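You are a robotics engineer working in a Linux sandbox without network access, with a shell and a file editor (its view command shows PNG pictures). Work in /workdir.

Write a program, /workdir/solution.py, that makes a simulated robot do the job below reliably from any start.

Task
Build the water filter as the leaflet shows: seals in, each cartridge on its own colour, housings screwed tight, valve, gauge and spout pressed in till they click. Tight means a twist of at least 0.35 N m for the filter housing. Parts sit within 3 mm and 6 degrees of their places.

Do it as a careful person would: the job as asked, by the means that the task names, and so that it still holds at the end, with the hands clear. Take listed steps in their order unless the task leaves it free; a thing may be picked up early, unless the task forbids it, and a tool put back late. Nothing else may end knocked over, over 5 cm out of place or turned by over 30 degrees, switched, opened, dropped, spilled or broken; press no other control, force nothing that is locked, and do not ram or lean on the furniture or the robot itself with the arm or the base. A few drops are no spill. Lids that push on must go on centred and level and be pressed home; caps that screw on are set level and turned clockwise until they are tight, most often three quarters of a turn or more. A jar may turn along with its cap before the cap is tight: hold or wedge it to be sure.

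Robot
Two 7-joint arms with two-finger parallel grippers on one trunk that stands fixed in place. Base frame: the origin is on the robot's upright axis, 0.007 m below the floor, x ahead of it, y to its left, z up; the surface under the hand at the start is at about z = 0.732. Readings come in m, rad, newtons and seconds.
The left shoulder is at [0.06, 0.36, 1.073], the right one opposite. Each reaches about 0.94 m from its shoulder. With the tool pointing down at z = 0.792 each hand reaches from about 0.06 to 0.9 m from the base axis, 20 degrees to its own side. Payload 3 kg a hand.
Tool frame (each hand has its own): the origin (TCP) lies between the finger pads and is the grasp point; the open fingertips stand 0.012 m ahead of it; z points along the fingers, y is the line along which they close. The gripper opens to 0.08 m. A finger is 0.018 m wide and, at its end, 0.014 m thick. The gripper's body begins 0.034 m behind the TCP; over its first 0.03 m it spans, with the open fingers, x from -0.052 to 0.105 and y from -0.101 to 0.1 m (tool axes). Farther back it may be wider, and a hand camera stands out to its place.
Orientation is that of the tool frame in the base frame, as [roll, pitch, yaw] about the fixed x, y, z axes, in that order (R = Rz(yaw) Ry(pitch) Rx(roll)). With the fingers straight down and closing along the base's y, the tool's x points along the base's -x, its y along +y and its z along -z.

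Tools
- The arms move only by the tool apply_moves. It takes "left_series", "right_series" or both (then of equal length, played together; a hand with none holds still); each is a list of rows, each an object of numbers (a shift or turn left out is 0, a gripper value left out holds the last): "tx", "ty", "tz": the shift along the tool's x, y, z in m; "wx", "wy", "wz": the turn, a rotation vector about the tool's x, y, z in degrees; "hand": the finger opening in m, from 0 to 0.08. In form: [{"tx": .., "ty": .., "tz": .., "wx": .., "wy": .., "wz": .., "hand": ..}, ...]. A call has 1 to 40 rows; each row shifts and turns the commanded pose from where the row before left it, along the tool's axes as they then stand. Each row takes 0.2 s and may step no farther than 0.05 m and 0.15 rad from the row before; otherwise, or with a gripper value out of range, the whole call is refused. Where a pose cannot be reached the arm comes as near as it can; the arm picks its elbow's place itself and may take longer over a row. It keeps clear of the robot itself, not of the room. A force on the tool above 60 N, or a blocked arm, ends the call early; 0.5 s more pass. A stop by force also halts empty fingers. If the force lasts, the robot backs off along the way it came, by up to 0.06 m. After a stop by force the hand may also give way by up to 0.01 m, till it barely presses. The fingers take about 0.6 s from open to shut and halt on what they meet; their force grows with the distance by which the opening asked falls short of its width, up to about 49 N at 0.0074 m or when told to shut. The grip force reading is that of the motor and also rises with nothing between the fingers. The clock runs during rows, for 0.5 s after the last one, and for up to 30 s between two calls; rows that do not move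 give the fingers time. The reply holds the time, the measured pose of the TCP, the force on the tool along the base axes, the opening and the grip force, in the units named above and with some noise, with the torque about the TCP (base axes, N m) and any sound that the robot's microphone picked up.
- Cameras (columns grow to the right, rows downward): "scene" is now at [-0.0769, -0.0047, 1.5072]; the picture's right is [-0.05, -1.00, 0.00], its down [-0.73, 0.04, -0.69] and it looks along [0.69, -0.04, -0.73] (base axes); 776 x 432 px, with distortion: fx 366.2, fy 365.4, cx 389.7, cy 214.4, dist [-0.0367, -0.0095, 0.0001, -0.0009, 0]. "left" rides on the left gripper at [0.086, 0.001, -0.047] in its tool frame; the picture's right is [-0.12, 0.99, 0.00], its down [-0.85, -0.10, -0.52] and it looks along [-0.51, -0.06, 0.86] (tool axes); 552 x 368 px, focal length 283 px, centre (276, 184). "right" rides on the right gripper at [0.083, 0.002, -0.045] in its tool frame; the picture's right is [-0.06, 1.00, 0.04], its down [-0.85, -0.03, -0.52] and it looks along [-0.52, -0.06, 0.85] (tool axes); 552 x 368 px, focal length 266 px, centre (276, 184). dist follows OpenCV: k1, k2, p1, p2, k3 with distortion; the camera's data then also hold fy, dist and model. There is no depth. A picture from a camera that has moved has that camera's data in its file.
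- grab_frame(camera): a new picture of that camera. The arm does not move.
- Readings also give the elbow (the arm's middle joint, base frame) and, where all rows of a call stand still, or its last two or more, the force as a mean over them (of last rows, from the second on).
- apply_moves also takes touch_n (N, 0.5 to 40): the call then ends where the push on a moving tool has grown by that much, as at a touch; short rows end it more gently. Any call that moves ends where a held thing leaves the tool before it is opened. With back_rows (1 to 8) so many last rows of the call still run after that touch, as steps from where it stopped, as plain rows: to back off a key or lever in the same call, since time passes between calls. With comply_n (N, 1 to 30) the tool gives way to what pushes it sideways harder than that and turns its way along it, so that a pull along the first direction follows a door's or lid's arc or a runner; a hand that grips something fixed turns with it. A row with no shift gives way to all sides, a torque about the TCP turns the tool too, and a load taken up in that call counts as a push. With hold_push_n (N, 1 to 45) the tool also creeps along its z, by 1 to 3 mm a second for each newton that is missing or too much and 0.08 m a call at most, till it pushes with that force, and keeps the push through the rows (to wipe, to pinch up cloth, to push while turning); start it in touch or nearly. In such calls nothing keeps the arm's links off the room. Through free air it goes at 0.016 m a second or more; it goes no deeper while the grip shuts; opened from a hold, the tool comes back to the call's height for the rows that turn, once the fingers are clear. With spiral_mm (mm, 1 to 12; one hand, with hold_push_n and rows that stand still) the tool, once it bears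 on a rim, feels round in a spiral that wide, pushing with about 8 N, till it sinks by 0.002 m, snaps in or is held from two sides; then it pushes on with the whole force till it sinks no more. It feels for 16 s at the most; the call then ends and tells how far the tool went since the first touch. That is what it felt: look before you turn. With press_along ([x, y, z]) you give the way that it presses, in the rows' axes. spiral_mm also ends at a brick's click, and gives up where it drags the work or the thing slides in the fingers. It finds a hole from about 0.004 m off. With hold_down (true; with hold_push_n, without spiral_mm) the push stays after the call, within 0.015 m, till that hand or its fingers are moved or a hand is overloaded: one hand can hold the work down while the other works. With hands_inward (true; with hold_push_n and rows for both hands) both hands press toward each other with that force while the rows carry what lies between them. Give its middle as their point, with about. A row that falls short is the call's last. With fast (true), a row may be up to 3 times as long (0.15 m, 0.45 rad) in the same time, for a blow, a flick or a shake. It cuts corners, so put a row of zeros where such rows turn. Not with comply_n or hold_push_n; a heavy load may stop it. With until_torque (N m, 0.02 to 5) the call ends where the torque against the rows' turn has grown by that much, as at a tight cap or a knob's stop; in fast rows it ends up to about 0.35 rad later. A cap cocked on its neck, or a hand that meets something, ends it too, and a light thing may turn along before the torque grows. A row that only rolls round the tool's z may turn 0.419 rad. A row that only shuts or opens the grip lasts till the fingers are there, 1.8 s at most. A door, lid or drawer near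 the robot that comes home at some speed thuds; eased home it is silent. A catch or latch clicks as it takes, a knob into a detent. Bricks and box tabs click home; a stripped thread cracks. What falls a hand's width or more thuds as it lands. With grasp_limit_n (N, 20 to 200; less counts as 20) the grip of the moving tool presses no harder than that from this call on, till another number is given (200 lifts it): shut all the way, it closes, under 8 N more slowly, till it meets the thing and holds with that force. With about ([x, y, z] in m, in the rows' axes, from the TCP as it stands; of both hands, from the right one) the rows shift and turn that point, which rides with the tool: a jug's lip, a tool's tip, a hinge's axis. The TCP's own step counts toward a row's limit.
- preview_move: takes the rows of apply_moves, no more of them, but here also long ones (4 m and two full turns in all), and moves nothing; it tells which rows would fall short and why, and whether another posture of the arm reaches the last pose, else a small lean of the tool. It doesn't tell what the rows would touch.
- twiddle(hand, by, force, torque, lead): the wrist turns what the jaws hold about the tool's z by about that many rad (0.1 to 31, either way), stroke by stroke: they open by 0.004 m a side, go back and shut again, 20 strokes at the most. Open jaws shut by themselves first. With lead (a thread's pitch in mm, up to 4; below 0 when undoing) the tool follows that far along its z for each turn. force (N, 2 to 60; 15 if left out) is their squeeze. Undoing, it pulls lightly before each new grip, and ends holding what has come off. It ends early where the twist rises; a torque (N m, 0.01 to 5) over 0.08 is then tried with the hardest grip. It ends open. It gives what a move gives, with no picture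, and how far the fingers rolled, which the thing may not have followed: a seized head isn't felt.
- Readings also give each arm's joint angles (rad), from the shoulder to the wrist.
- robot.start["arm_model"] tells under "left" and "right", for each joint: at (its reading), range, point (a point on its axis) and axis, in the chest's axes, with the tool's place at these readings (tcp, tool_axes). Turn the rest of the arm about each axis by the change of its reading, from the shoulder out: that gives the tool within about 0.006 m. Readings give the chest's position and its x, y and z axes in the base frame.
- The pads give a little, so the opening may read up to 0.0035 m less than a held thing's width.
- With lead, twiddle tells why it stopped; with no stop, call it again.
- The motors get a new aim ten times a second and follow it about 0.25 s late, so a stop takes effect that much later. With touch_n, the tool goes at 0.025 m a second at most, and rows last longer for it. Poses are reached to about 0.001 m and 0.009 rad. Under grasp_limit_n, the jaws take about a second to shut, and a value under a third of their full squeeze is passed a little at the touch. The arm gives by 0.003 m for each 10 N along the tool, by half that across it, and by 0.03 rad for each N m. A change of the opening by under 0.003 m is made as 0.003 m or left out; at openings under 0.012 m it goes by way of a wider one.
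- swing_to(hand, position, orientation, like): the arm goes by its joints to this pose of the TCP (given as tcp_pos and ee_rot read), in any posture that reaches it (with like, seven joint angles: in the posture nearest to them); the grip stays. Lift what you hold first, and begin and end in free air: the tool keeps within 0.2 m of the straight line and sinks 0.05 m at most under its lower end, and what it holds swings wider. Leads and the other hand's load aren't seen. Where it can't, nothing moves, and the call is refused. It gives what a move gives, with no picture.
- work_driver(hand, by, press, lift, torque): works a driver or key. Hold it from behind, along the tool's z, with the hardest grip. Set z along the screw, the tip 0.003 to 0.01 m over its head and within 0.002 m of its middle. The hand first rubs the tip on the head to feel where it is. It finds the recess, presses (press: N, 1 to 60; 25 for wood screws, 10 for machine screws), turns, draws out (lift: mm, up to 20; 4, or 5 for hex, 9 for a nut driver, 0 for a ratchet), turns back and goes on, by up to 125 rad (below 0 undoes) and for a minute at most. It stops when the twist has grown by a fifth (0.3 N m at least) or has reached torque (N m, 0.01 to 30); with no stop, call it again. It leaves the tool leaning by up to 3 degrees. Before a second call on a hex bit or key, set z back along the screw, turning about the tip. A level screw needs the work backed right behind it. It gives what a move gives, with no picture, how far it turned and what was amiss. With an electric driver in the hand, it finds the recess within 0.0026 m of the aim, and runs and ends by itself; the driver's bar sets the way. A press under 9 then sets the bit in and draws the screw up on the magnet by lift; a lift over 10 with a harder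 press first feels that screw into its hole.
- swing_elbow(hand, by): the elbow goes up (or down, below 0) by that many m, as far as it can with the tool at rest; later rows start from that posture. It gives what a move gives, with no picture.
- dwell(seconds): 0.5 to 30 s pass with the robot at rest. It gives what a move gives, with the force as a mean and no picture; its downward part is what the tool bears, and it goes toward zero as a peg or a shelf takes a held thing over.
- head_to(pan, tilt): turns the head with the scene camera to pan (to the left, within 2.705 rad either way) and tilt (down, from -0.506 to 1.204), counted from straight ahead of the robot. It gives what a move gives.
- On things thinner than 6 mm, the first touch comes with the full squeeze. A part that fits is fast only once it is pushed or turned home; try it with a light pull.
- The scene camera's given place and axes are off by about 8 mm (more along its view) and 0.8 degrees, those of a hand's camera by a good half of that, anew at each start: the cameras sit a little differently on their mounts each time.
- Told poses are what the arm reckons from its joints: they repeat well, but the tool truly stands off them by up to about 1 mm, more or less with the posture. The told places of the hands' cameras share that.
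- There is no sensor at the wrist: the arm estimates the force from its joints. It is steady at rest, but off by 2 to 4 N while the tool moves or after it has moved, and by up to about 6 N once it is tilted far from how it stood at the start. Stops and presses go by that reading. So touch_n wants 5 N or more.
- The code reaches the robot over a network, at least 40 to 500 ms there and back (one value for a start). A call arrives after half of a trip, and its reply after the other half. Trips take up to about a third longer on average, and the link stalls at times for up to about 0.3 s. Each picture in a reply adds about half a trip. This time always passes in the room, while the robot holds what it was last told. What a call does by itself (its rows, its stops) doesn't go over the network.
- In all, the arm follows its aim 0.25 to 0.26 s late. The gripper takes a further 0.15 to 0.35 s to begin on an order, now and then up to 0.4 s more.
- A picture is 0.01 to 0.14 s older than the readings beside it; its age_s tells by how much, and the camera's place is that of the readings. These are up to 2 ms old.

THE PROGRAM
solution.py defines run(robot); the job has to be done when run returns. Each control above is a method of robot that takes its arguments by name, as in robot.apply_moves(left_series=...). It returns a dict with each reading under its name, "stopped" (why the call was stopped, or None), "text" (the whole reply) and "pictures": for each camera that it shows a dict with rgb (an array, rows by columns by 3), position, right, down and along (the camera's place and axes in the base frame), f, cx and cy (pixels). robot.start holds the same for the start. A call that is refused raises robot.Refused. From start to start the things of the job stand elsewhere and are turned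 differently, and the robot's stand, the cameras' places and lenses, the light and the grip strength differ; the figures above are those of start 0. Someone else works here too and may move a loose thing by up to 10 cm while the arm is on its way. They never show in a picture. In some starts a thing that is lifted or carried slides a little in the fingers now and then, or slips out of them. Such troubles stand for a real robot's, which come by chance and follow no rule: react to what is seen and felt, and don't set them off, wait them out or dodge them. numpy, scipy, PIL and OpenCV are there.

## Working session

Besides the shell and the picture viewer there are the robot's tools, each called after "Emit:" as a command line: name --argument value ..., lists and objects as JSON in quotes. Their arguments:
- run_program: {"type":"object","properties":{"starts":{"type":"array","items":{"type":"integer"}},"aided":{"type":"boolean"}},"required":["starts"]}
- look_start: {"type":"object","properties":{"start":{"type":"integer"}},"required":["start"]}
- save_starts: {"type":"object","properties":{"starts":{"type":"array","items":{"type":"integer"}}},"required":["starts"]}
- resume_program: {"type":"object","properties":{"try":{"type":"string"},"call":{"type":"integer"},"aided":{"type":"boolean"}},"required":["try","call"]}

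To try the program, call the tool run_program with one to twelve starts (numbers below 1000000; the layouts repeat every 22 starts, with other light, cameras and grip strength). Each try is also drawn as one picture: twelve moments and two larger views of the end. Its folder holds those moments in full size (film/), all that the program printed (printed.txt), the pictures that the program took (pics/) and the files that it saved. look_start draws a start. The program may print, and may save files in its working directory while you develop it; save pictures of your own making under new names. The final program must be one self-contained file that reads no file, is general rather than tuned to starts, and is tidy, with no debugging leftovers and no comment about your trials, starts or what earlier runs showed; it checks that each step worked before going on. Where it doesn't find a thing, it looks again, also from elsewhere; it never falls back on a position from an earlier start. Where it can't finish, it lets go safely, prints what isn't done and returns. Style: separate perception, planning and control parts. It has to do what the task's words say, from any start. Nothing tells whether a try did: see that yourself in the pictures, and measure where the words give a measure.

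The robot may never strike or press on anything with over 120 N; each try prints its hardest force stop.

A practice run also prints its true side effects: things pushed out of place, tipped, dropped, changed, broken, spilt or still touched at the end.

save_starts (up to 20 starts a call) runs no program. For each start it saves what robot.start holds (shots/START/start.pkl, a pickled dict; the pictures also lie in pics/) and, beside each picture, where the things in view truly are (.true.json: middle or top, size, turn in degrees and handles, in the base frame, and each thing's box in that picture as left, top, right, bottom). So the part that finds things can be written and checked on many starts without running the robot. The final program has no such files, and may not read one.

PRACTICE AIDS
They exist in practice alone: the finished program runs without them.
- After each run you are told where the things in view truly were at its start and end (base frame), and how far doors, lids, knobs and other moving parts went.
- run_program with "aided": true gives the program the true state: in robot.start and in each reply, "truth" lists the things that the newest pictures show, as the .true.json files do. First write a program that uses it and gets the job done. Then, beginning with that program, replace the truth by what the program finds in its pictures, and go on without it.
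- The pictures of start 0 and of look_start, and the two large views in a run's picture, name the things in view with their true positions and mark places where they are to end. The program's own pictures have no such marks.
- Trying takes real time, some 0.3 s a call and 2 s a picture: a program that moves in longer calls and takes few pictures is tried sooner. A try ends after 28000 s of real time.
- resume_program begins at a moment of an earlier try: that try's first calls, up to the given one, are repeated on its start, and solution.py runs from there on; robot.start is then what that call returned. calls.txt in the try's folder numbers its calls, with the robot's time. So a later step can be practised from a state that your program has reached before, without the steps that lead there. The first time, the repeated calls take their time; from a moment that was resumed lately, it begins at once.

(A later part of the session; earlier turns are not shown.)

```bash
cd /workdir && cat src/c_things.py src/n_moves.py
```

```text
# ======================================================================================
# Models: the things
# ======================================================================================

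DOWN = np.diag([-1.0, 1.0, -1.0, 1.0])

# Red, green and blue as multiples of the table's.
PALETTE = {"table": (1, 1, 1), "white": (2.1, 2.05, 2.1), "black": (0.35, 0.35, 0.35), "blue": (0.55, 0.85, 1.55),
           "red": (1.4, 0.6, 0.6), "orange": (1.7, 1.0, 0.5), "wood": (1.5, 1.15, 0.88), "brass": (1.35, 1.05, 0.55),
           "paper": (1.8, 1.75, 1.75), "clear": (1, 1, 1), "metal": (0.65, 0.65, 0.65)}
COLOURS, TONES = list(PALETTE), np.array(list(PALETTE.values()))


def post(z0, z1, radius, colour, x=0, y=0, bore=0, rims=(-1, 1)):
    """An upright cylinder, given in millimetres."""
    return Cylinder(mm(x, y, z0), mm(x, y, z1), radius * MM, colour, bore * MM, rims)


def lying(tilt, height, roll=0.0):
    """The pose of a thing that lies with its axis tipped towards +x and its origin at the given height."""
    return pose(height * EZ) @ turned(EY, tilt) @ turned(EZ, roll)


@dataclass(eq=False)
class Grasp:
    """The tool's pose on a thing. To take a flat thing it aims lower by the sink, so that the fingertips touch down."""
    frame: np.ndarray
    width: float
    opening: float
    cost: float = 0.0
    sink: float = 0.0

    @property
    def tilt(self):
        return angle_between(self.frame[:3, 2], -EZ)

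    @property
    def release(self):
        """The opening at which the fingers just let go."""
        return min(self.width + 8 * MM, 2.05 * self.width, MAX_OPENING)


def grasps_at(point, width, turns, tilts, short=0.0, cost=0.0, play=9, lean=0):
    """Grasps whose fingers close level round a point; in millimetres and degrees.

    At no turn they close along y. A tilt takes the hand away from the thing's z axis, and it stays short of that axis.
    A lean turns all of this about x.
    """
    centre = pose(mm(*point)) @ turned(EX, lean * DEG)
    return [Grasp(centre @ turned(EZ, turn * DEG) @ pose(np.sign(tilt) * short * MM * EX) @ turned(EY, tilt * DEG) @ DOWN,
                  width * MM, min((width + 2 * play) * MM, MAX_OPENING), cost + 0.3 * abs(tilt * DEG))
            for turn, tilt in itertools.product(turns, tilts)]


def both_ways(*values):
    return sorted({sign * value for value in values for sign in (-1, 1)})


def wall_grasps():
    """Pinches on a seal's wall, with the lowest corner of the fingers level with its underside."""
    result = []
    for side, tilt in itertools.product((-1, 1), np.array(both_ways(0, 12, 24, 36)) * DEG):
        corner = 7 * np.tanh(tilt / (15 * DEG))
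        height = 0.8 + (9 - abs(corner)) * abs(np.sin(tilt))
        frame = pose(mm(0, side * 25.5, height)) @ turned(EY, tilt) @ DOWN @ pose(mm(corner, 0, -12))
        result.append(Grasp(frame, 6 * MM, 16 * MM, 8 * tilt ** 2, 1.8 * MM))
    return result


def valve_grasps(turns, tilts, **options):
    """Grasps between the end of the valve's outlet and the far side of its body."""
    result = []
    for turn in turns:
        across = heading((turn % 180 + 90) * DEG)
        outlet, body = np.array([-24, 5.5 * np.sign(across[1].round(6)), 0]), -9 * across
        result += grasps_at((outlet + body) / 2 + 36 * EZ, (outlet - body) @ across, (turn,), tilts, play=7, **options)
    return result


@dataclass(eq=False)
class Kind:
    """What a thing looks like, how it may rest on the table and how it may be held. Its origin is at its foot."""
    name: str
    solids: list
    rests: list
    holds: list = field(default_factory=list)
    round: bool = False
    usual: int = 2
    wobble: float = 0.01
    bulk: list = field(default_factory=list)
    gleams: list = field(default_factory=list)

    def __post_init__(self):
        self.rests = [shifted(rest, -apply(rest, self.middle) * (1, 1, 0)) for rest in self.rests]

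    @cached_property
    def balls(self):
        return np.vstack([solid.balls() for solid in self.solids])

    @cached_property
    def middle(self):
        return (self.balls[:, :3].min(0) + self.balls[:, :3].max(0)) / 2

    @cached_property
    def corners(self):
        points, radii = self.balls[:, :3], self.balls[:, 3:]
        return np.array(list(itertools.product(*zip((points - radii).min(0), (points + radii).max(0)))))

    @cached_property
    def reach(self):
        return (norm(self.balls[:, :3] - self.middle) + 1.5 * self.balls[:, 3]).max()

    @cached_property
    def mark(self):
        """The solid whose colour tells most."""
        return min(self.solids, key=lambda solid: solid.colour == "white")

    @cached_property
    def grain(self):
        """How finely it has to be searched for."""
        return max(2.5 * MM, self.reach / 28)

    def distance(self, points):
        return np.min([solid.distance(points) for solid in self.solids + self.bulk], axis=0)

    def lowest(self, frame):
        """The height of its lowest point."""
        return min(solid.lowest(frame) for solid in self.solids)

    def room(self, balls):
        return (self.distance(balls[..., :3]) - balls[..., 3]).min(-1)

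    @cached_property
    def grasps(self):
        """The holds at which nothing but the pads touches the thing."""
        return [grasp for grasp in self.holds
                if self.room(carried(grasp.frame, finger_balls(grasp.width + 3 * MM))) > -1.2 * MM
                and self.room(carried(grasp.frame, np.vstack([PALM_BALLS, CAMERA_BALLS]))) > 3 * MM]

    def spins(self, frame, count=72):
        """All poses that mean the same for this kind."""
        return frame @ turned(EZ, circle(count if self.round else 1))


SOCKETS = {"black": mm(0, 22, 0), "white": mm(-86, 22, 0), "orange": mm(86, 22, 0)}
PORTS = {"valve": mm(-115, -44, 0), "gauge": mm(-43, -44, 0), "spout": mm(115, -44, 0)}
COLLAR_TOP, REST_TOP, HOUSING_HEIGHT = mm(42, 14, 128)


def base_solids():
    solids = [RoundedBox(mm(-134.5, -63.5, 4), mm(134.5, 63.5, 28), 4 * MM, "white")]
    for colour, (x, y, _) in SOCKETS.items():
        solids += [post(28, 42, 36, "white", x / MM, y / MM, bore=31.3, rims=(1,)), post(28, 47.5, 6.2, colour, x / MM, y / MM)]
    return solids + [post(28, 44, 10.8, colour, x / MM, y / MM) for colour, (x, y, _) in zip(("blue", "black", "metal"), PORTS.values())]


def spout_solids(colour, share=1.0, y=0.0):
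    bend = [mm(30 - 30 * np.cos(angle), y, 121.5 + 30 * np.sin(angle)) for angle in np.linspace(0, np.pi, 9)]
    line = [mm(0, y, 48), *bend, mm(60, y, 113)]
    return ([post(0, 18, 4.75 * share, colour, y=y), post(18, 48, 9 * share, colour, y=1.5 * y)]
            + [Cylinder(a, b, 4.5 * MM * share, colour, rims=()) for a, b in zip(line, line[1:])])


def bend_grasps():
    """Grasps from the side all round the spout's bend, for when it lies flat."""
    return [replace(grasp, frame=pose(mm(30, 0, 121.5)) @ turned(EY, angle * DEG) @ grasp.frame) for angle in range(0, 181, 30)
            for grasp in grasps_at((-30, 0, 0), 9, (90, 270), both_ways(70, 90, 110), short=9, cost=1 + angle / 60)]


ALL_ROUND = range(0, 360, 30)
ANY_TILT = both_ways(0, 10, 20, 30, 42, 54, 66, 78, 90)
SOME_TILT = both_ways(20, 30, 42, 54, 66)
STEEP_TILT = both_ways(42, 54, 66, 78, 90, 105, 120)
FROM_BELOW = both_ways(105, 120, 135, 148)

BASE = Kind("base", base_solids(), [np.eye(4)],
            [grasp for x in (0, -86, 86) for grasp in
             grasps_at((x, 22, 44), 72, range(0, 360, 15), both_ways(0, 12, 24, 36), cost=abs(x) / 100)]
            + [grasp for port in PORTS.values() for grasp in
               grasps_at(port / MM + 45 * EZ, 21.6, range(0, 360, 20), both_ways(0, 18, 36), cost=2.5)])
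SEAL = Kind("seal", [post(0, 4, 28.5, "red", bore=22.5)], [pose(REST_TOP * EZ), np.eye(4)], wall_grasps(), round=True)
CARTRIDGES = {colour: Kind(f"{colour} cartridge", [post(0, 100, 19.5, colour, bore=7)], [np.eye(4), lying(np.pi / 2, 19.5 * MM)],
                           grasps_at((0, 0, 86), 39, (0,), ANY_TILT, play=12)
                           + grasps_at((0, 0, 92), 39, (0,), STEEP_TILT, short=9, cost=0.8)
                           + grasps_at((0, 0, 60), 39, (0,), STEEP_TILT, cost=0.3, play=12), round=True, usual=1)
              for colour in SOCKETS}
HOUSING = Kind("housing", [post(108, 126.5, 28.3, "blue"), post(126.5, 128, 26.5, "blue", rims=()),
                           post(12, 15, 28.7, "blue", bore=27.5), post(0, 108, 28.5, "clear", rims=(-1,))],
               [lying(np.pi / 2, 28.7 * MM), np.eye(4), lying(np.pi, HOUSING_HEIGHT)],
               grasps_at((0, 0, 119), 58, (0,), ANY_TILT, short=2, play=11)
               + [grasp for height in (95, 70) for grasp in
                  grasps_at((0, 0, height), 57.4, (0,), STEEP_TILT, short=6, cost=0.2, play=11)]
               + grasps_at((0, 0, 30), 57.4, (0,), FROM_BELOW, short=6, cost=1.5, play=11), round=True)
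VALVE = Kind("valve", [post(0, 18, 4.75, "white"), post(18, 45, 9, "white"), Box(mm(-16, -3.5, 46), mm(7, 3.5, 53), "blue"),
                       Cylinder(mm(-24, 0, 35), mm(-7, 0, 35), 5.5 * MM, "white", rims=(-1,))],
             [lying(np.pi / 2, 9 * MM, side * np.pi / 2) for side in (-1, 1)] + [lying(np.pi / 2, 9 * MM)],
             grasps_at((0, 0, 36), 18, (0, 180), ANY_TILT) + grasps_at((0, 0, 36), 18, (0, 180), STEEP_TILT, short=6.5, cost=0.2)
             + valve_grasps((90, 270), ANY_TILT, cost=0.2) + valve_grasps((90, 270), STEEP_TILT, short=6.5, cost=0.3)
             + grasps_at((0, 0, 36), 18, both_ways(17, 163), SOME_TILT, cost=0.6)
             + valve_grasps(both_ways(60, 75, 105, 120), SOME_TILT, cost=0.9) + valve_grasps(both_ways(48, 132), SOME_TILT, cost=3)
             + valve_grasps((90, 270), both_ways(135, 148), short=6.5, cost=0.8)
             + grasps_at((0, 0, 6), 9.5, (0, 90, 180, 270), both_ways(78, 90) + FROM_BELOW, short=6.5, cost=0.8, play=7))
GAUGE = Kind("gauge", [post(25, 43, 17, "black"), post(43, 43.5, 15.3, "white", rims=(1,)), post(0, 18, 4.75, "brass"),
                       post(18, 25, 7.6, "brass")],
             [lying(66 * DEG, 4.3 * MM), lying(np.pi / 2, 17 * MM), lying(np.pi, 43.5 * MM)],
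             grasps_at((0, 0, 36), 34, (0,), ANY_TILT + both_ways(105, 120))
             + grasps_at((0, 0, 35), 34, (0,), STEEP_TILT, short=6, cost=0.4, play=6)
             + grasps_at((0, 0, 26), 34, (0,), both_ways(122, 135, 147), short=4, cost=1, play=7)
             + grasps_at((0, -22, 34), 18.5, (0, 180), both_ways(0, 15, 30), short=6, cost=1, play=7, lean=90), round=True)
DIAL_MARKS = mm(0, 0, 43.5) + MM * np.vstack([np.arange(2, 11)[:, None] * heading(210 * DEG),
                                              11.8 * heading(np.arange(-30, 211, 30) * DEG)])
SPOUT = Kind("spout", spout_solids("metal"),
             [lying(tilt * DEG, height * MM, side * roll * DEG) for tilt, height, roll in
              ((92.5, 11, 88.5), (101.5, 37, 87), (80, 5, 90), (92.5, 33, 88.5), (92.5, 11, 113), (104, 37, 113)) for side in (-1, 1)],
             [grasp for turn, cost in ((0, 0), (180, 1.5)) for grasp in
              grasps_at((0, 0, 127), 9, (turn,), both_ways(0, 15, 30, 45), cost=cost)]
             + grasps_at((0, 0, 112), 9, ALL_ROUND, STEEP_TILT, cost=0.4)
             + grasps_at((0, 0, 36), 18, ALL_ROUND, STEEP_TILT, short=7, cost=0.4) + bend_grasps(),
             gleams=[spout_solids("white", 0.48, y) for y in both_ways(2.7)])
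BLOCK = Kind("block", [Box(mm(-22, -100, 4), mm(22, 100, 22), "wood"), Box(mm(-30, -100, 0), mm(30, 100, 4), "wood")], [np.eye(4)])
SPOUT_IN_BLOCK = turned(EZ, circle(2)) @ pose(mm(-1, 70, 6.5)) @ turned(EY, 3 * DEG)
REST = Kind("rest", [Box(mm(-125, -12.5, 0), mm(125, 12.5, 14), "wood")], [np.eye(4)])
BOARD = pose(mm(0, -96, 1)) @ turned(EX, -29.5 * DEG)
LEAFLET = Kind("leaflet", [Box(mm(-210, 0, 0), mm(210, 2, 303), "paper", BOARD),
                           Box(mm(-210, -94, 0), mm(210, 96, 2), "paper")], [np.eye(4)],
               bulk=[Box(mm(-140, -30, 0), mm(140, 0, 240), "paper", pose(mm(0, 96, 0)) @ turned(EX, 10 * DEG)),
                     Box(mm(-210, -94, 0), mm(210, 96, 12), "paper")])
UNSEEN = Kind("space not yet seen", [Box((0.22, -0.9, 0), (1.4, 0.9, 0.29), "clear")], [np.eye(4)])


@dataclass(eq=False)
class Thing:
    kind: Kind
    pose: np.ndarray

    @property
    def middle(self):
        return apply(self.pose, self.kind.middle)

    @property
    def looks(self):
        """The solids that show. Of chrome that lies flat, only the gleam along its top does."""
        up = self.pose[2, 1]
        return self.kind.gleams[int(up > 0)] if self.kind.gleams and abs(up) > 0.8 else self.kind.solids

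    def overlaps(self, thing):
        if thing.kind is self.kind and norm(thing.middle - self.middle) < 0.65 * self.kind.reach:
            return True
        balls = carried(inverse(thing.pose) @ self.pose, self.kind.balls)
        return np.mean(thing.kind.distance(balls[:, :3]) < np.maximum(balls[:, 3] - 8 * MM, 0.5 * MM)) > 0.12


@dataclass(eq=False)
class Seat:
    """Where a part belongs on the base.

    The heights are those of its foot: at the end, at rest by itself, surely inside, at the entry, and clear of everything.
    """
    name: str
    kind: Kind
    spot: np.ndarray
    home: float
    loose: float
    inside: float
    mouth: float
    clear: float

    def frame(self, base, height):
        return base.pose @ pose(self.spot + height * EZ)

    def distance(self, base, thing):
        """How far a thing's middle is from this seat's axis."""
        return norm((thing.middle - place(self.frame(base, 0)))[:2])

    def holds(self, base, part, leeway=1.0):
        """Tells whether a part stands upright in this seat, at whatever depth."""
        miss = inverse(self.frame(base, 0)) @ part.pose
        return norm(miss[:2, 3]) < 3.2 * MM * leeway and angle_between(miss[:3, 2], EZ) < 6 * DEG * leeway


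FITTINGS = (VALVE, GAUGE, SPOUT)
SEATS = [*(Seat(f"seal at the {colour} spigot", SEAL, spot, *mm(28, 41.5, 100, 43, 100)) for colour, spot in SOCKETS.items()),
         *(Seat(f"{colour} cartridge", CARTRIDGES[colour], spot, *mm(28, 28, 39, 50, 135)) for colour, spot in SOCKETS.items()),
         *(Seat(f"housing at the {colour} spigot", HOUSING, spot, *mm(32, 38, 38.5, 41, 150)) for colour, spot in SOCKETS.items()),
         *(Seat(kind.name, kind, PORTS[kind.name], *mm(28, 30, 36, 44, clear)) for kind, clear in zip(FITTINGS, (100, 100, 165)))]
HANDLE, SPOUT_PORT = (next(seat for seat in SEATS if seat.kind is kind) for kind in (HOUSING, SPOUT))


DETOUR, TOO_HARD = 3.0, 6.5
FINGERTIPS = Grasp(pose(12.1 * MM * EZ) @ DOWN, 15 * MM, 22 * MM)
SHUT_TIPS = [Grasp(turned(EZ, turn) @ pose(9 * MM * abs(np.sin(tilt)) * EZ) @ turned(EY, tilt) @ FINGERTIPS.frame, 0.0, 0.0, abs(tilt))
             for turn in circle(4) for tilt in np.array(both_ways(0, 20, 40, 60)) * DEG]


@dataclass
class Hold:
    """A way to take or leave a thing: the tool's poses and postures when drawn back, at the thing, and after the move."""
    hand: str
< truncated lines 301-318 >
...)) + [grasp.cost for grasp in grasps]).reshape(2, -1)
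        costs[:, paths[:, 2, 2, 2] > 0.3] = np.inf
        openings = np.tile([grasp.release if leaving else grasp.opening for grasp in grasps], len(frames))
        live = np.isfinite(costs).any(0)
        costs[:, live] += planner.hand_cost(paths[live], openings[live], (thing,), touched, thing.kind.lowest(frames[0]))
        joints, costs = zip(*(planner.stops(hand, paths[:, ::2], cost) for hand, cost in zip(HANDS, costs)))
        self.grasps, self.paths = grasps, paths[:, ::2].reshape(*tools.shape[:2], 3, 4, 4)
        self.joints, self.costs = np.reshape(joints, (2, *tools.shape[:2], 3, 7)), np.reshape(costs, (2, *tools.shape[:2]))

    def best(self, extra=0.0):
        """The cheapest hold, given further costs by hand, pose and grasp; None if there is none."""
        total = self.costs + extra
        hand, frame, grasp = index = np.unravel_index(total.argmin(), total.shape)
        if np.isfinite(total[index]):
            return Hold(HANDS[hand], self.grasps[grasp], self.paths[frame, grasp], self.joints[index], total[index])
        return None

    @property
    def least(self):
        return self.costs.min(1, keepdims=True)


def only(hand):
    return np.where(np.array(HANDS) == hand, 0, np.inf)[:, None, None]


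class Tactician:
    """Chooses hands, grasps and places for moving things."""

    def __init__(self, planner):
        self.planner, self.world = planner, planner.world

    def standing_cost(self, thing, frames, least, ample, skip=()):
        """How tight it is for the thing itself at each pose."""
        rooms = [self.planner.rooms(carried(batch, thing.kind.balls), (thing, *skip), table=False).min(-1)
                 for batch in batches(frames, 200)]
        return crowding(np.concatenate(rooms), least, ample)

    def taking(self, thing):
        """Taking a thing where it is: straight up or, if there is no room for that, back along the way that the hand came."""
        under = REST if thing.middle[2] < self.world.table + REST_TOP + 6 * MM else BASE
        station = partial(Station, self.planner, thing, thing.kind.spins(thing.pose), thing.kind.grasps,
                          touched=self.world.all_of(REST, under) if thing.kind is SEAL else ())
        upward = station()
        return upward if upward.costs.min() < np.inf or thing.kind is SPOUT else station(rise=3 * MM, back=APPROACH)

    def seating(self, thing, seat, grasps, turns=24):
        """Setting a part loosely into its seat. A fitting may go in at any turn, since it can be turned there."""
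        base = self.world.base
        spins = wrap(circle(turns))
        frames = seat.frame(base, seat.loose) @ turned(EZ, spins)
        extra = np.zeros(len(spins))
        if not thing.kind.round:
            extra = (spins != 0) * 2.0 + 0.5 * np.abs(spins) + self.standing_cost(thing, frames, 4 * MM, 10 * MM, (base,))
        return Station(self.planner, thing, frames, grasps, seat.clear - seat.loose, extra[:, None], leaving=True,
                       touched=(base,) if thing.kind is SEAL else ())

    def spots(self, thing, count=400, rests=()):
        """Poses on free parts of the table, in the given ways of resting or the usual ones, with their costs."""
        kind, random = thing.kind, np.random.default_rng(0)
        rests = np.array([rest for rest in rests or kind.rests[:2] if kind.lowest(rest) < 2 * MM])
        x, y, yaw = random.uniform((0.4, -0.5, -np.pi), (0.8, 0.5, np.pi), (6 * count, 3)).T
        frames = flat_pose(x, y, self.world.table, yaw) @ rests[random.integers(len(rests), size=len(x))]
        costs = self.standing_cost(thing, frames, 0.02, FAR) + np.where(self.world.on_table(place(frames)), 0, np.inf)
        best = np.argsort(costs, kind="stable")[:count]
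        return frames[best], costs[best]

    def probe(self):
        """A way to set the fingertips on a free part of the table, near the base."""
        patch = Thing(SEAL, np.eye(4))
        frames, costs = self.spots(patch)
        costs = costs + 5 * norm(place(frames) - place(self.world.base.pose))
        return Station(self.planner, patch, frames, [FINGERTIPS], extra=costs[:, None]).best()

    def detour(self, thing, grasps, before, after):
        """The best way to set a thing down so as to take it anew; None if there is none.

        Before and after are costs by hand and grasp: of the given grasps so far, and of the kind's grasps from then on.
        """
        spots, costs = self.spots(thing)
        frames = thing.kind.spins(spots[:, None], 4)
        spins = frames.shape[1]
        leaving = Station(self.planner, thing, np.vstack(frames), grasps, extra=costs.repeat(spins)[:, None] + before, leaving=True)
        chosen = np.argsort(leaving.costs.min((0, 2)).reshape(-1, spins).min(1))[:100]
        again = Station(self.planner, thing, np.vstack(frames[chosen]), thing.kind.grasps, extra=after + DETOUR)
        onward = np.full(len(spots), np.inf)
        onward[chosen] = again.costs.min((0, 2)).reshape(-1, spins).min(1)
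        return leaving.best(onward.repeat(spins)[:, None])

    def unloading(self, thing, hand, grasp):
        """A way to set a thing down so that it rests or, failing that, has least far to topple; None if there is none."""
        kind, leans = thing.kind, np.vstack([angle * DEG * heading(circle(8)) for angle in (0, 15, 30, 45)])
        hanging = pose(axes=rotation(leans)) @ DOWN @ pose(axes=grasp.frame[:3, :3].T)
        frames, costs = self.spots(thing, 1500, [raised(frame, -kind.lowest(frame)) for frame in hanging])
        rests = np.vstack([kind.spins(rest) for rest in kind.rests[:2]])
        costs = costs + 6 * angle_between(frames[:, None, 2, :3], rests[:, 2, :3]).min(1)
        return (self.detour(thing, [grasp], only(hand), 0.0)
                or Station(self.planner, thing, frames, [grasp], extra=costs[:, None] + only(hand), leaving=True).best())

    def pick(self, thing, seat, reluctance):
        """The hold in which to take a part that is bound for a seat, and the one to set it down in if that is better by far enough."""
        grasps = thing.kind.grasps
        taking, seating = self.taking(thing), self.seating(thing, seat, grasps)
        direct = (taking.least + seating.least).min() - reluctance
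        if taking.costs.min() + seating.costs.min() + 2 * DETOUR < direct:
            easiest = np.argsort(taking.costs.min((0, 1)))[:6]
            leaving = self.detour(thing, [grasps[index] for index in easiest], taking.least[..., easiest], seating.least)
            if leaving and leaving.cost < direct:
                return taking.best(only(leaving.hand) + [0 if grasp is leaving.grasp else np.inf for grasp in grasps]), leaving
        if direct < np.inf or taking.costs.min() + seating.costs.min() == np.inf:
            return taking.best(seating.least), None
        hold = taking.best()
        leaving = self.unloading(thing, hold.hand, hold.grasp)
        return leaving and hold, leaving

    def along(self, thing, ways, grasps, extra=0.0, moving=()):
        """The best hold that takes a thing along one of the ways (ways by poses), with others moving along."""
        tools = (ways[:, None] @ np.array([grasp.frame for grasp in grasps])[:, None]).reshape(-1, *ways.shape[1:])
        paths = np.concatenate([backed(tools[:, :1], APPROACH), tools, backed(tools[:, -1:], APPROACH)], 1)
        openings = np.tile([grasp.release for grasp in grasps], len(ways))
        costs = (np.broadcast_to(extra, len(ways))[:, None] + [grasp.cost for grasp in grasps]).ravel()
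        costs += np.maximum(self.planner.hand_cost(paths[:, :2], openings, (thing,)),
                            self.planner.hand_cost(paths[:, 2:], openings, (thing, *moving)))
        joints, costs = map(np.array, zip(*(self.planner.stops(hand, paths, costs, haste=0.3) for hand in HANDS)))
        hand, best = np.unravel_index(costs.argmin(), costs.shape)
        return Hold(HANDS[hand], grasps[best % len(grasps)], paths[best], joints[hand, best], costs[hand, best])

    def stroke(self, thing, turn, grasps):
        """A hold that turns an upright thing about its axis by as much of the given angle as can be; and that angle."""
        starts, found = thing.kind.spins(thing.pose, 24), []
        for share in (1, 0.75, 0.55, 0.4, 0.28, 0.18, 0.12, 0.07):
            loss = 2.5 * np.log(1 / share) + (share < 1)
            if all(hold.cost > loss + 0.5 for hold, _ in found):
                angles = np.linspace(0, share * turn, int(abs(share * turn) / 0.4) + 2)
                found.append((self.along(thing, starts[:, None] @ turned(EZ, angles), grasps, loss), angles[-1]))
        hold, angle = min(found, key=lambda option: option[0].cost)
        if hold.cost == np.inf:
            raise Failure(f"no hand can turn the {thing.kind.name}")
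        return hold, angle

    def shove(self, thing):
        """A way for the shut fingertips to push a thing out into the open; None if there is none."""
        random, count, balls = self.planner.random, 3000, carried(thing.pose, thing.kind.balls)
        yaws, lengths = random.uniform((-np.pi, 0.02), (np.pi, 0.15), (count, 2)).T
        aims, shares = random.choice(balls, count), np.linspace(0, 1, 9)
        x, y, z = (aims[:, :3] + aims[:, 3:] * random.uniform((-1, -1, -0.8), (1, 1, 0.6), (count, 3))).T
        lines = flat_pose(x, y, np.maximum(z, self.world.table + 2 * MM), yaws)
        ahead, aside, _, radii = np.moveaxis(carried(inverse(lines), balls), -1, 0)
        rear = np.where(np.abs(aside) < radii + 14 * MM, ahead - radii, 0).min(1)
        ways = lines[:, None] @ pose((rear[:, None] - 20 * MM + (lengths[:, None] + 8 * MM) * shares)[..., None] * EX)
        moved = shifted(thing.pose, (lengths[:, None] * shares)[..., None] * heading(yaws)[:, None])
        pressed = min(self.planner.rooms(balls, (thing,), table=False).min(), 0) - 2 * MM
        costs = self.standing_cost(thing, moved, pressed, 5 * MM).mean(1) + 2 * self.standing_cost(thing, moved[:, -1], 8 * MM, 40 * MM)
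        costs += 12 * lengths + 4 * np.abs(aside.mean(1)) / thing.kind.reach + 60 * (z - self.world.table)
        costs += 5 * ~self.world.on_table(place(moved[:, -1]))
        tips = self.planner.rooms(carried(ways, mm((0, 0, 9, 9))), (thing,), table=False).min((1, 2))
        best = np.argsort(costs + crowding(tips, 2.2 * MM, 7 * MM))[:60]
        hold = self.along(None, ways[best], SHUT_TIPS, costs[best], (thing,))
        return hold if hold.cost < np.inf else None

    def overreach(self, frames, seats):
        """For each pose of the base, a rough cost of how far a wrist has to go from a shoulder to work at the seats."""
        shoulders = np.array([limb.arm.shoulder for limb in self.planner.limbs.values()])
        needs = [norm(apply(frames, seat.spot + wrists)[..., None, :] - shoulders).min((-1, -2)) - easy
                 for seat in seats for wrists, easy in WRISTS[seat.kind]]
        return 250 * np.max(needs, axis=0, initial=0)

    def handy(self, kind):
        """The grasps in which a kind can be taken with ease, where it is or from elsewhere on the table."""
        part = Thing(kind, np.eye(4))
        frames = np.vstack(kind.spins(self.spots(part, 80)[0][:, None], 4))
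        stations = [Station(self.planner, part, frames, kind.grasps), *map(self.taking, self.world.loose(kind))]
        return [grasp for grasp, *costs in zip(kind.grasps, *(station.costs.min((0, 1)) for station in stations)) if min(costs) < 4]

    def hardship(self, frames, seats):
        """For each pose of the base, what the hardest of the work at the seats would cost."""
        if seats[0].kind not in FITTINGS:
            return self.overreach(frames, seats)
        world, before, costs = self.world, self.world.base.pose, np.zeros(len(frames))
        for seat in seats:
            part, handy = Thing(seat.kind, np.eye(4)), self.handy(seat.kind) or seat.kind.grasps
            for index in np.nonzero(costs < np.inf)[0]:
                world.move_base(frames[index])
                pressing = self.seating(part, seat, part.kind.grasps, 24 if part.kind.round else 1)
                costs[index] = max(costs[index], pressing.costs.min() + self.seating(part, seat, handy).costs.min())
            world.move_base(before)
        return costs

    def drag(self, handle, seats):
        """A hold on the handle that moves the base to where the work at the seats is easier; None if there is no need or way.

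        By a housing the base can be lifted over low things, but only turned clockwise, since the other way undoes the thread.
        """
        base, random, count = self.world.base, self.planner.random, 4000
        now = self.hardship(base.pose[None], seats)[0]
        if now < TOO_HARD:
            return None
        shifts, yaws = random.laplace(0, 0.07, (count, 3)) * (1, 1, 0), wrap(random.laplace(0, 0.6, count))
        lifts, steps = np.zeros(count), 6
        if handle is not base:
            yaws, lifts, steps = -5.2 * random.uniform(0, 1, count) ** 2, random.choice(mm(0, 0, 0, 28, 52), count), 12
        shares, aloft = np.pad(np.linspace(0, 1, steps + 1), 1, "edge"), np.pad(np.ones(steps + 1), 1)
        ways = shifted(base.pose @ turned(EZ, yaws[:, None] * shares), shifts[:, None] * shares[:, None])
        ways[..., 2, 3] += lifts[:, None] * aloft
        costs = np.where(self.world.on_table(place(ways[:, -1])), 5 * norm(shifts) + 0.7 * np.abs(yaws) + 80 * lifts, np.inf)
        costs += self.standing_cost(base, ways[:, 3:], 6 * MM, 30 * MM, self.world.mounted).mean(1)
        costs += (handle is not base) * self.overreach(ways[:, -1], [HANDLE])
        order, totals = np.argsort(costs + self.overreach(ways[:, -1], seats) / 2 + random.uniform(0, 3, count)), np.full(count, np.inf)
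        for likely in batches(order[:80], 20):
            hardships = self.hardship(ways[likely, -1], seats)
            totals[likely] = costs[likely] + np.where(hardships < now - 2, hardships, np.inf)
            best = np.argsort(totals)[:5]
            paths = handle.kind.spins((ways[best] @ inverse(base.pose) @ handle.pose)[:, :, None], 24).swapaxes(1, 2)
            hold = self.along(handle, np.vstack(paths), [grasp for grasp in handle.kind.grasps if grasp.tilt < 40 * DEG],
                              totals[best].repeat(paths.shape[1]), (base, *self.world.mounted))
            if hold.cost < TOO_HARD + 1:
                break
        return hold if hold.cost < np.inf else None


def wrist_points(tilt=0.0, *sides):
    """Where the wrist is, from a spot of the base, when the hand works there tilted towards each of the sides; in degrees."""
    return 0.05 * EZ + 0.207 * (np.cos(tilt * DEG) * EZ + np.sin(tilt * DEG) * heading(np.array(sides or [0]) * DEG))


WRISTS = {HOUSING: [(wrist_points(), 0.77)], VALVE: [(wrist_points(60, 180, 225, 270), 0.72), (wrist_points(25, 250), 0.73)],
          GAUGE: [(wrist_points(30, 270), 0.73)], SPOUT: [(wrist_points(), 0.78)]}
```

```bash
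cd /workdir && cat src/v_skills.py; sed -n 1,40p src/n_moves.py
```

```text
PRESS_GRASP = replace(FINGERTIPS, frame=raised(FINGERTIPS.frame, 4 * MM))
CAP_GRASPS = [grasp for grasp in HOUSING.grasps if grasp.tilt < DEG]
# With a pad flat on the end of its outlet, the valve cannot roll between the fingers.
SQUARE_GRASPS = [replace(grasp, cost=grasp.cost + 2 * (abs(grasp.frame[0, 1]) < 0.99)) for grasp in VALVE.grasps]
STROKE, FREE_TURN = 4.3, 11.0
SNUG, TIGHT = 0.45, 0.7
HOVER = 3 * MM
TAPS = MM * np.vstack([1.7 * heading(circle(6)), 3.2 * heading(circle(10))])
TRIALS = 8


class Handler:
    """Takes, moves and leaves things."""

    def __init__(self, robot):
        self.rig, self.world = Rig(robot), World(NOMINAL_TABLE)
        self.planner = Planner(self.world, self.rig.limbs)
        self.tactician, self.mover = Tactician(self.planner), Mover(self.rig, self.planner)
        self.scout = Scout(self.rig, self.tactician, self.mover)

    def come_to(self, thing, hold, opening):
        """Brings the open hand before a thing and looks at it; gives the hold's poses for where it truly is."""
        self.rig.grip(hold.hand, opening)
        self.mover.go(hold.hand, hold.joints[0], hold.tools[0], hold.joints)
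        expected = thing.pose
        self.scout.refresh(thing, [self.scout.view(hold.hand)])
        return thing.pose @ inverse(expected) @ hold.tools

    def close_on(self, thing, hold, tool):
        rig, hand = self.rig, hold.hand
        rig.limbs[hand].grasp = hold.grasp
        if rig.line(hand, *(backed(tool, distance) for distance in mm(40, 6, 4, 2, 0)), touch_n=FEEL):
            rig.feel(hand, tool, step=2 * MM)
        if gap(rig.limbs[hand].tool, tool)[0] > 4 * MM:
            raise Failure(f"the fingers met something on their way to the {thing.kind.name}")
        if not -4 * MM < rig.grip(hand, 0) - hold.grasp.width < 3 * MM:
            raise Failure(f"the {thing.kind.name} is not properly between the fingers")

    def let_go(self, hand):
        limb = self.rig.limbs[hand]
        opening = max(limb.grasp.release, limb.opening + 6 * MM)
        limb.load = limb.grasp = None
        if limb.opening > EMPTY:
            self.rig.grip(hand, opening)
        self.rig.line(hand, backed(limb.tool, APPROACH))

    def take(self, thing, hold):
        tools = self.come_to(thing, hold, hold.grasp.opening)
        self.close_on(thing, hold, raised(tools[1], -hold.grasp.sink))
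        self.rig.limbs[hold.hand].load = thing
        if self.rig.line(hold.hand, tools[2], step=0.015):
            raise Failure(f"the {thing.kind.name} did not come along")

    def set_down(self, hold):
        self.mover.go(hold.hand, hold.joints[2], hold.tools[2], hold.joints)
        self.rig.feel(hold.hand, raised(hold.tools[1], 8 * MM), BUMP)
        self.rig.feel(hold.hand, raised(hold.tools[1], -1 * MM), step=2 * MM)
        self.let_go(hold.hand)

    def free_hands(self):
        """Lets go of what is gripped where it stands, and sets down what is carried."""
        for hand, limb in self.rig.limbs.items():
            if limb.load:
                height = limb.load.kind.lowest(limb.load.pose) - self.world.table
                self.rig.line(hand, raised(limb.tool, np.clip(0.15 - height, 0, 0.11)), step=0.02)
                hold = self.tactician.unloading(limb.load, hand, limb.grasp)
                if hold:
                    self.set_down(hold)
                else:
                    self.rig.feel(hand, raised(limb.tool, -height - 0.11), step=2 * MM)
            if limb.grasp:
                self.let_go(hand)

    def shove(self, thing):
        """Pushes a thing that the fingers cannot get round into the open, if there is a way."""
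        rig, hold = self.rig, self.tactician.shove(thing)
        if hold:
            rig.grip(hold.hand, 0)
            self.mover.go(hold.hand, hold.joints[0], hold.tools[0], hold.joints)
            if not rig.feel(hold.hand, hold.tools[1]):
                rig.feel(hold.hand, hold.tools[-2])
            rig.line(hold.hand, backed(rig.limbs[hold.hand].tool, APPROACH))

    def draw_base(self, handle, hold):
        """Moves the base by a handle, with its weight taken off the table."""
        base, limb = self.world.base, self.rig.limbs[hold.hand]
        tools = self.come_to(base, hold, hold.grasp.release)
        self.close_on(handle, hold, tools[1])
        start = limb.tool
        self.rig.line(hold.hand, *raised(tools[1:-1], (4 if handle is base else 9) * MM), tools[-2], step=8 * MM)
        end = limb.tool @ inverse(start) @ base.pose
        self.world.move_base(flat_pose(*place(end)[:2], self.world.table, bearing(end[:3, 0])))
        self.let_go(hold.hand)
        self.scout.refind_base(self.scout.circle_base())


class Builder(Handler):
    """Puts the filter together."""

    def __init__(self, robot):
        super().__init__(robot)
        self.parts, self.done, self.screwed, self.clicked = {}, [], set(), set()
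        self.latest, self.loosened = None, False

    def choose(self, seat, reluctance):
        """A loose part for a seat, the hold to take it in, and the hold to set it down in if it has to be taken anew.

        Where the tall spout keeps the hands from another fitting, it is stood loosely in its port ahead of time.
        """
        loose = self.world.loose(seat.kind)
        if seat.kind is HOUSING:
            loose.sort(key=lambda thing: -self.tactician.taking(thing).costs.min())
        loose.sort(key=lambda thing: seat.distance(self.world.base, thing) > 0.06)
        for thing in loose:
            self.latest = thing
            if seat.kind in FITTINGS and not self.scout.relocate(thing):
                raise Failure(f"the {seat.name} is not where it was")
            hold, detour = self.tactician.pick(thing, seat, reluctance)
            if hold:
                return thing, hold, detour
        if loose and seat.kind in (VALVE, GAUGE) and SPOUT_PORT not in self.parts:
            self.set_in(self.fetch(SPOUT_PORT), SPOUT_PORT)
            return self.choose(seat, reluctance)
        if loose:
            self.shove(self.latest)
        raise Failure(f"no {seat.kind.name} can be {'taken as it lies' if loose else 'seen'}")

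    def fetch(self, seat):
        """Gets a part into a hand that can set it into the seat, and gives that hand."""
        for detours in range(4):
            thing, hold, detour = self.choose(seat, DETOUR * detours)
            self.take(thing, hold)
            if not detour:
                return hold.hand
            self.set_down(detour)
        raise Failure(f"the {seat.kind.name} cannot be got into a useful hold")

    def bring_over(self, hand, seat):
        """Carries a part over its seat; gives its turn about the seat's axis, and the watcher if the other hand can watch."""
        limb = self.rig.limbs[hand]
        for _ in range(3):
            hold = self.tactician.seating(limb.load, seat, [limb.grasp]).best(only(hand))
            if not hold:
                break
            spin = inverse(seat.frame(self.world.base, seat.loose)) @ hold.frame
            self.mover.go(hand, hold.joints[2], hold.tools[2], hold.joints)
            watcher = self.scout.watch(hold, seat)
            self.scout.measure_load(hand, watcher)
            shift, turn = gap(hold.grasp.frame, limb.grasp.frame)
            if shift < 5 * MM and turn < 8 * DEG:
                return spin, watcher
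        raise Failure(f"the {seat.kind.name} has slid too far in the fingers")

    def line_up(self, hand, seat, spin, watcher):
        """Brings a part's foot straight over the mouth of its seat. A seal, being limp, may hang as it does."""
        limb, base, start = self.rig.limbs[hand], self.world.base, self.world.base.pose
        for _ in range(4):
            spin = pose(axes=(inverse(base.pose) @ limb.load.pose)[:3, :3]) if seat.kind is SEAL else spin
            heights = (max(self.height(limb.load), seat.mouth + 5 * MM), seat.mouth + 5 * MM)
            aims = [self.rig.aim_for(hand, seat.frame(base, height) @ spin @ limb.grasp.frame) for height in heights]
            if self.rig.line(hand, *aims, touch_n=BUMP) and self.rig.feel(hand, aims[1], BUMP):
                raise Failure(f"the {seat.kind.name} met something on its way down")
            self.scout.measure_load(hand, watcher)
            if gap(start, base.pose)[0] > 10 * MM:
                raise Failure(f"the base moves away under the {seat.kind.name}")
            miss = inverse(seat.frame(base, heights[1]) @ spin) @ limb.load.pose
            if norm(miss[:2, 3]) < 1 * MM and (seat.kind is SEAL or angle_between(miss[:3, 2], EZ) < 2 * DEG):
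                break

    def height(self, part):
        return part.pose[2, 3] - self.world.base.pose[2, 3]

    def finger_room(self, hand):
        """How far a hand may sink before its fingers come close to the collars."""
        limb = self.rig.limbs[hand]
        balls = carried(limb.tool, finger_balls(limb.opening))
        return (balls[:, 2] - balls[:, 3]).min() - self.world.table - COLLAR_TOP - 2 * MM

    def lower_into(self, hand, seat, gently):
        """Lowers a part into its seat, feeling for the hole if need be: in a spiral, or gently by taps that cannot press it home."""
        rig, part, above = self.rig, self.rig.limbs[hand].load, self.rig.aims[hand]
        drop = max(seat.loose + (HOVER if seat.kind in FITTINGS else -8 * MM) - self.height(part), -self.finger_room(hand))
        rig.feel(hand, raised(above, drop), step=1.5 * MM)
        for aim in shifted(above, TAPS) if gently else ():
            if self.height(part) > seat.inside:
                rig.line(hand, raised(rig.aims[hand], aim[2, 3] - rig.aims[hand][2, 3]), aim)
                rig.feel(hand, raised(aim, drop), step=1.5 * MM)
        if self.height(part) > seat.inside and not gently:
            rig.feel_for_hole(hand, 3 * MM)

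    def set_in(self, hand, seat):
        """Sets the part that a hand holds loosely into its seat. A fitting must not click while it faces the wrong way."""
        rig, part = self.rig, self.rig.limbs[hand].load
        spin, watcher = self.bring_over(hand, seat)
        astray = seat.kind in FITTINGS and (seat.kind.round or spin[0, 0] < 0.999)
        along_pads = unit(np.cross(EZ, (spin @ rig.limbs[hand].grasp.frame)[:3, 1]))
        for index, offset in enumerate(mm(0, 0, 2.5, -2.5, 5, -5)):
            self.line_up(hand, seat, shifted(spin, offset * along_pads), watcher)
            above = rig.aims[hand]
            self.lower_into(hand, seat, gently=astray and index == 0)
            if self.height(part) < seat.inside and norm(place(rig.limbs[hand].tool - above)[:2]) < 4.5 * MM:
                self.parts[seat] = part
                rig.limbs[hand].load = None
                self.world.mount(part)
                return self.let_go(hand)
            rig.line(hand, above)
            self.scout.measure_load(hand, watcher)
        raise Failure(f"the {seat.name} does not go in")

    def put_home(self, part, seat, height):
        part.pose = seat.frame(self.world.base, height) @ turned(EZ, -self.twist(part))
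        self.world.mount(part)

    def twist(self, part):
        """The turn that would bring a part in line with the base."""
        return angle_about(EZ, part.pose[:3, 0], self.world.base.pose[:3, 0])

    def check_seated(self, part, seat):
        self.put_home(part, seat, seat.home)
        self.scout.inspect(part, seat)
        if self.height(part) - seat.home > 3.5 * MM:
            raise Failure(f"the {seat.name} sits too high")
        self.put_home(part, seat, seat.home)

    def centre_seal(self, hand, above):
        """Closes the fingers to a seal's width just over its collar, which pushes it off the rim."""
        self.rig.line(hand, above)
        self.rig.grip(hand, 76 * MM)
        self.rig.line(hand, raised(above, -1 * MM - self.finger_room(hand)), step=3 * MM)
        self.rig.grip(hand, 58 * MM)
        self.rig.grip(hand, 64 * MM)
        self.rig.line(hand, above)
        self.rig.grip(hand, PRESS_GRASP.opening)

    def press_seal(self, seal, seat):
        """Pushes a seal down with both fingertips, crosswise by turns, till they have met the floor twice running."""
        top, floored = seat.mouth + 3 * MM, 0
        self.put_home(seal, seat, top)
        hold, _ = self.tactician.stroke(seal, np.pi / 2, [PRESS_GRASP])
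        tools = self.come_to(self.world.base, hold, PRESS_GRASP.opening)[1:-1]
        limb = self.rig.limbs[hold.hand]
        for way, force in zip([tools[:1]] + [tools, tools[::-1]] * 3, (25, 25, 32, 36, 36, 36, 36)):
            self.rig.line(hold.hand, *way)
            bottom = raised(way[-1], seat.home - top)
            self.rig.press(hold.hand, bottom, force)
            short = limb.tool[2, 3] - bottom[2, 3]
            floored = floored + 1 if short < 2 * MM else 0
            if floored == 2:
                break
            if short > 8 * MM:
                self.centre_seal(hold.hand, way[-1])
        self.rig.line(hold.hand, way[-1], backed(way[-1], APPROACH))
        if floored < 2:
            raise Failure("the seal does not go down")

    def tighten(self, hand, seat, room, eyes):
        """Turns a gripped housing on slowly, bearing down on it so that the base stays put.

        It is tight once the twist has stopped it twice running, or once the base turns along even so.
        Tells whether that came about within the room that the wrist has.
        """
        snug = False
        while room > 0.1:
            self.rig.bear_down(hand, 18)
            angle, step, torque = (0.2, 0.025, TIGHT) if snug else (0.6, 0.05, SNUG)
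            rolled, stopped = self.rig.roll(hand, min(room, angle), step, until_torque=torque)
            if self.scout.base_turn(eyes, seat, rolled) > 4 * DEG or stopped and snug:
                return True
            room, snug = room - max(rolled, step), stopped
        return False

    def screw(self, housing, seat):
        """Turns a housing down its thread, stroke by stroke, till it is tight."""
        rig, lean = self.rig, housing.pose[:3, 2] * (1, 1, 0)
        self.put_home(housing, seat, np.clip(self.height(housing), seat.home, seat.loose))
        hold, stroke = self.tactician.stroke(housing, -STROKE, CAP_GRASPS)
        hand, stroke = hold.hand, -stroke
        start = self.come_to(self.world.base, hold, hold.grasp.release)[1]
        eyes = [hand, other(hand)] if self.scout.watch(hold, seat) else [hand]
        if norm(lean) > 4.5 * DEG:
            self.close_on(housing, hold, shifted(start, HOUSING_HEIGHT * lean))
            rig.line(hand, raised(start, 5 * MM), start, step=3 * MM)
        else:
            self.close_on(housing, hold, start)
        free = FREE_TURN * (seat not in self.screwed)
        self.screwed.add(seat)
        for _ in range(int(2 * FREE_TURN / stroke) + 2):
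            if free > 0.1:
                rig.bear_down(hand, 6)
                rolled, stopped = rig.roll(hand, free / np.ceil(free / stroke), until_torque=TIGHT)
                free = 0.0 if stopped else free - rolled
            elif self.tighten(hand, seat, stroke, eyes):
                return self.let_go(hand)
            rig.grip(hand, hold.grasp.release)
            level = max(rig.limbs[hand].tool[2, 3], (seat.frame(self.world.base, seat.home) @ hold.grasp.frame)[2, 3])
            rolled = (angle_about(-EZ, start[:3, 0], rig.aims[hand][:3, 0]) + 1) % (2 * np.pi) - 1
            rig.line(hand, raised(start, level - start[2, 3]) @ turned(EZ, rolled))
            rig.roll(hand, -rolled)
            rig.grip(hand, 0)
        raise Failure("the housing does not come tight")

    def press_fitting(self, part, seat):
        """Turns a fitting in its port, stroke by stroke and a little lifted, till it faces as in the leaflet, and presses it home."""
        self.put_home(part, seat, seat.loose)
        for _ in range(12):
            self.scout.inspect(part, seat)
            self.put_home(part, seat, seat.loose)
            twist = self.twist(part)
            aligned = abs(twist) < 8 * DEG
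            hold, angle = self.tactician.stroke(part, twist, SQUARE_GRASPS if aligned and part.kind is VALVE else part.kind.grasps)
            tools = self.come_to(self.world.base, hold, hold.grasp.release)
            self.close_on(part, hold, tools[1])
            self.rig.line(hold.hand, *raised(tools[1:-1], HOVER + 1 * MM), raised(tools[-2], HOVER / 2), step=1.5 * MM)
            part.pose = part.pose @ turned(EZ, angle)
            self.world.mount(part)
            if aligned and angle == twist:
                self.rig.press_till_click(hold.hand)
                if not self.rig.clicks:
                    raise Failure(f"the {seat.name} did not click")
                self.clicked.add(seat)
                return self.let_go(hold.hand)
            self.let_go(hold.hand)
        raise Failure(f"the {seat.name} cannot be turned the right way")

    def make_reachable(self, seat):
        """Moves the base where the work is hard to reach: by a collar or a port at first, later by the middle housing."""
        kinds = FITTINGS if seat.kind in FITTINGS else (HOUSING,)
        seats = [ahead for ahead in SEATS if ahead.kind in kinds and ahead not in self.done]
        handle = self.parts[HANDLE] if HANDLE in self.done else self.world.base
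        hold = self.tactician.drag(handle, seats)
        if hold:
            self.loosened = HANDLE in self.done
            self.draw_base(handle, hold)
        if self.loosened and self.tactician.overreach(self.world.base.pose[None], [HANDLE])[0] < 3:
            self.screw(self.parts[HANDLE], HANDLE)
            self.loosened = False

    def fill(self, seat):
        self.make_reachable(seat)
        if seat not in self.parts:
            self.set_in(self.fetch(seat), seat)
        part = self.parts[seat]
        if seat.kind is SEAL:
            self.press_seal(part, seat)
        elif seat.kind is HOUSING:
            self.screw(part, seat)
        elif seat.kind in FITTINGS and seat not in self.clicked:
            self.press_fitting(part, seat)
        self.check_seated(part, seat)

    def recover(self, seat):
        self.free_hands()
        self.world.mounted.pop(self.parts.pop(seat, None), None)
        part = self.scout.review((self.latest or self.world.base).middle, seat)
        if part:
            self.parts[seat] = part
            self.world.mount(part)

    def attempt(self, seat):
        self.rig.clicks, self.planner.mishaps = 0, []
        for trial in range(TRIALS):
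            try:
                if trial:
                    self.recover(seat)
                return self.fill(seat)
            except Failure as failure:
                print(f"{seat.name}: {failure}")
                self.planner.mishaps += [limb.tool for limb in self.rig.limbs.values()]
        raise Failure(f"the {seat.name} could not be fitted")

    def build(self):
        self.scout.take_stock()
        for seat in SEATS:
            self.attempt(seat)
            self.done.append(seat)

    def withdraw(self):
        self.free_hands()
        for hand in HANDS * 2:
            self.mover.park(hand)


def run(robot):
    builder = Builder(robot)
    for step in (builder.build, builder.withdraw):
        try:
            step()
        except Failure as failure:
            print(f"Stopped: {failure}.")
    undone = [seat.name for seat in SEATS if seat not in builder.done]
    print(f"Not done: {', '.join(undone)}." if undone else "The water filter is built.")


DETOUR, TOO_HARD = 3.0, 6.5
FINGERTIPS = Grasp(pose(12.1 * MM * EZ) @ DOWN, 15 * MM, 22 * MM)
SHUT_TIPS = [Grasp(turned(EZ, turn) @ pose(9 * MM * abs(np.sin(tilt)) * EZ) @ turned(EY, tilt) @ FINGERTIPS.frame, 0.0, 0.0, abs(tilt))
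             for turn in circle(4) for tilt in np.array(both_ways(0, 20, 40, 60)) * DEG]


@dataclass
class Hold:
    """A way to take or leave a thing: the tool's poses and postures when drawn back, at the thing, and after the move."""
    hand: str
    grasp: Grasp
    tools: np.ndarray
    joints: np.ndarray
    cost: float

    @property
    def frame(self):
        return self.tools[1] @ inverse(self.grasp.frame)


class Station:
    """What it costs to take or leave a thing, by hand, by pose of the thing and by grasp."""

    def __init__(self, planner, thing, frames, grasps, rise=LIFT, extra=0.0, leaving=False, touched=(), back=0.0):
        tools = frames[:, None] @ np.array([grasp.frame for grasp in grasps])
        paths = np.stack([backed(tools, APPROACH), backed(tools, APPROACH / 2), tools,
                          raised(backed(tools, back / 2), rise / 2), raised(backed(tools, back), rise)], 2).reshape(-1, 5, 4, 4)
        costs = (np.broadcast_to(extra, (2, *tools.shape[:2])) + [grasp.cost for grasp in grasps]).reshape(2, -1)
        costs[:, paths[:, 2, 2, 2] > 0.3] = np.inf
        openings = np.tile([grasp.release if leaving else grasp.opening for grasp in grasps], len(frames))
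        live = np.isfinite(costs).any(0)
        costs[:, live] += planner.hand_cost(paths[live], openings[live], (thing,), touched, thing.kind.lowest(frames[0]))
        joints, costs = zip(*(planner.stops(hand, paths[:, ::2], cost) for hand, cost in zip(HANDS, costs)))
        self.grasps, self.paths = grasps, paths[:, ::2].reshape(*tools.shape[:2], 3, 4, 4)
        self.joints, self.costs = np.reshape(joints, (2, *tools.shape[:2], 3, 7)), np.reshape(costs, (2, *tools.shape[:2]))

    def best(self, extra=0.0):
        """The cheapest hold, given further costs by hand, pose and grasp; None if there is none."""
```

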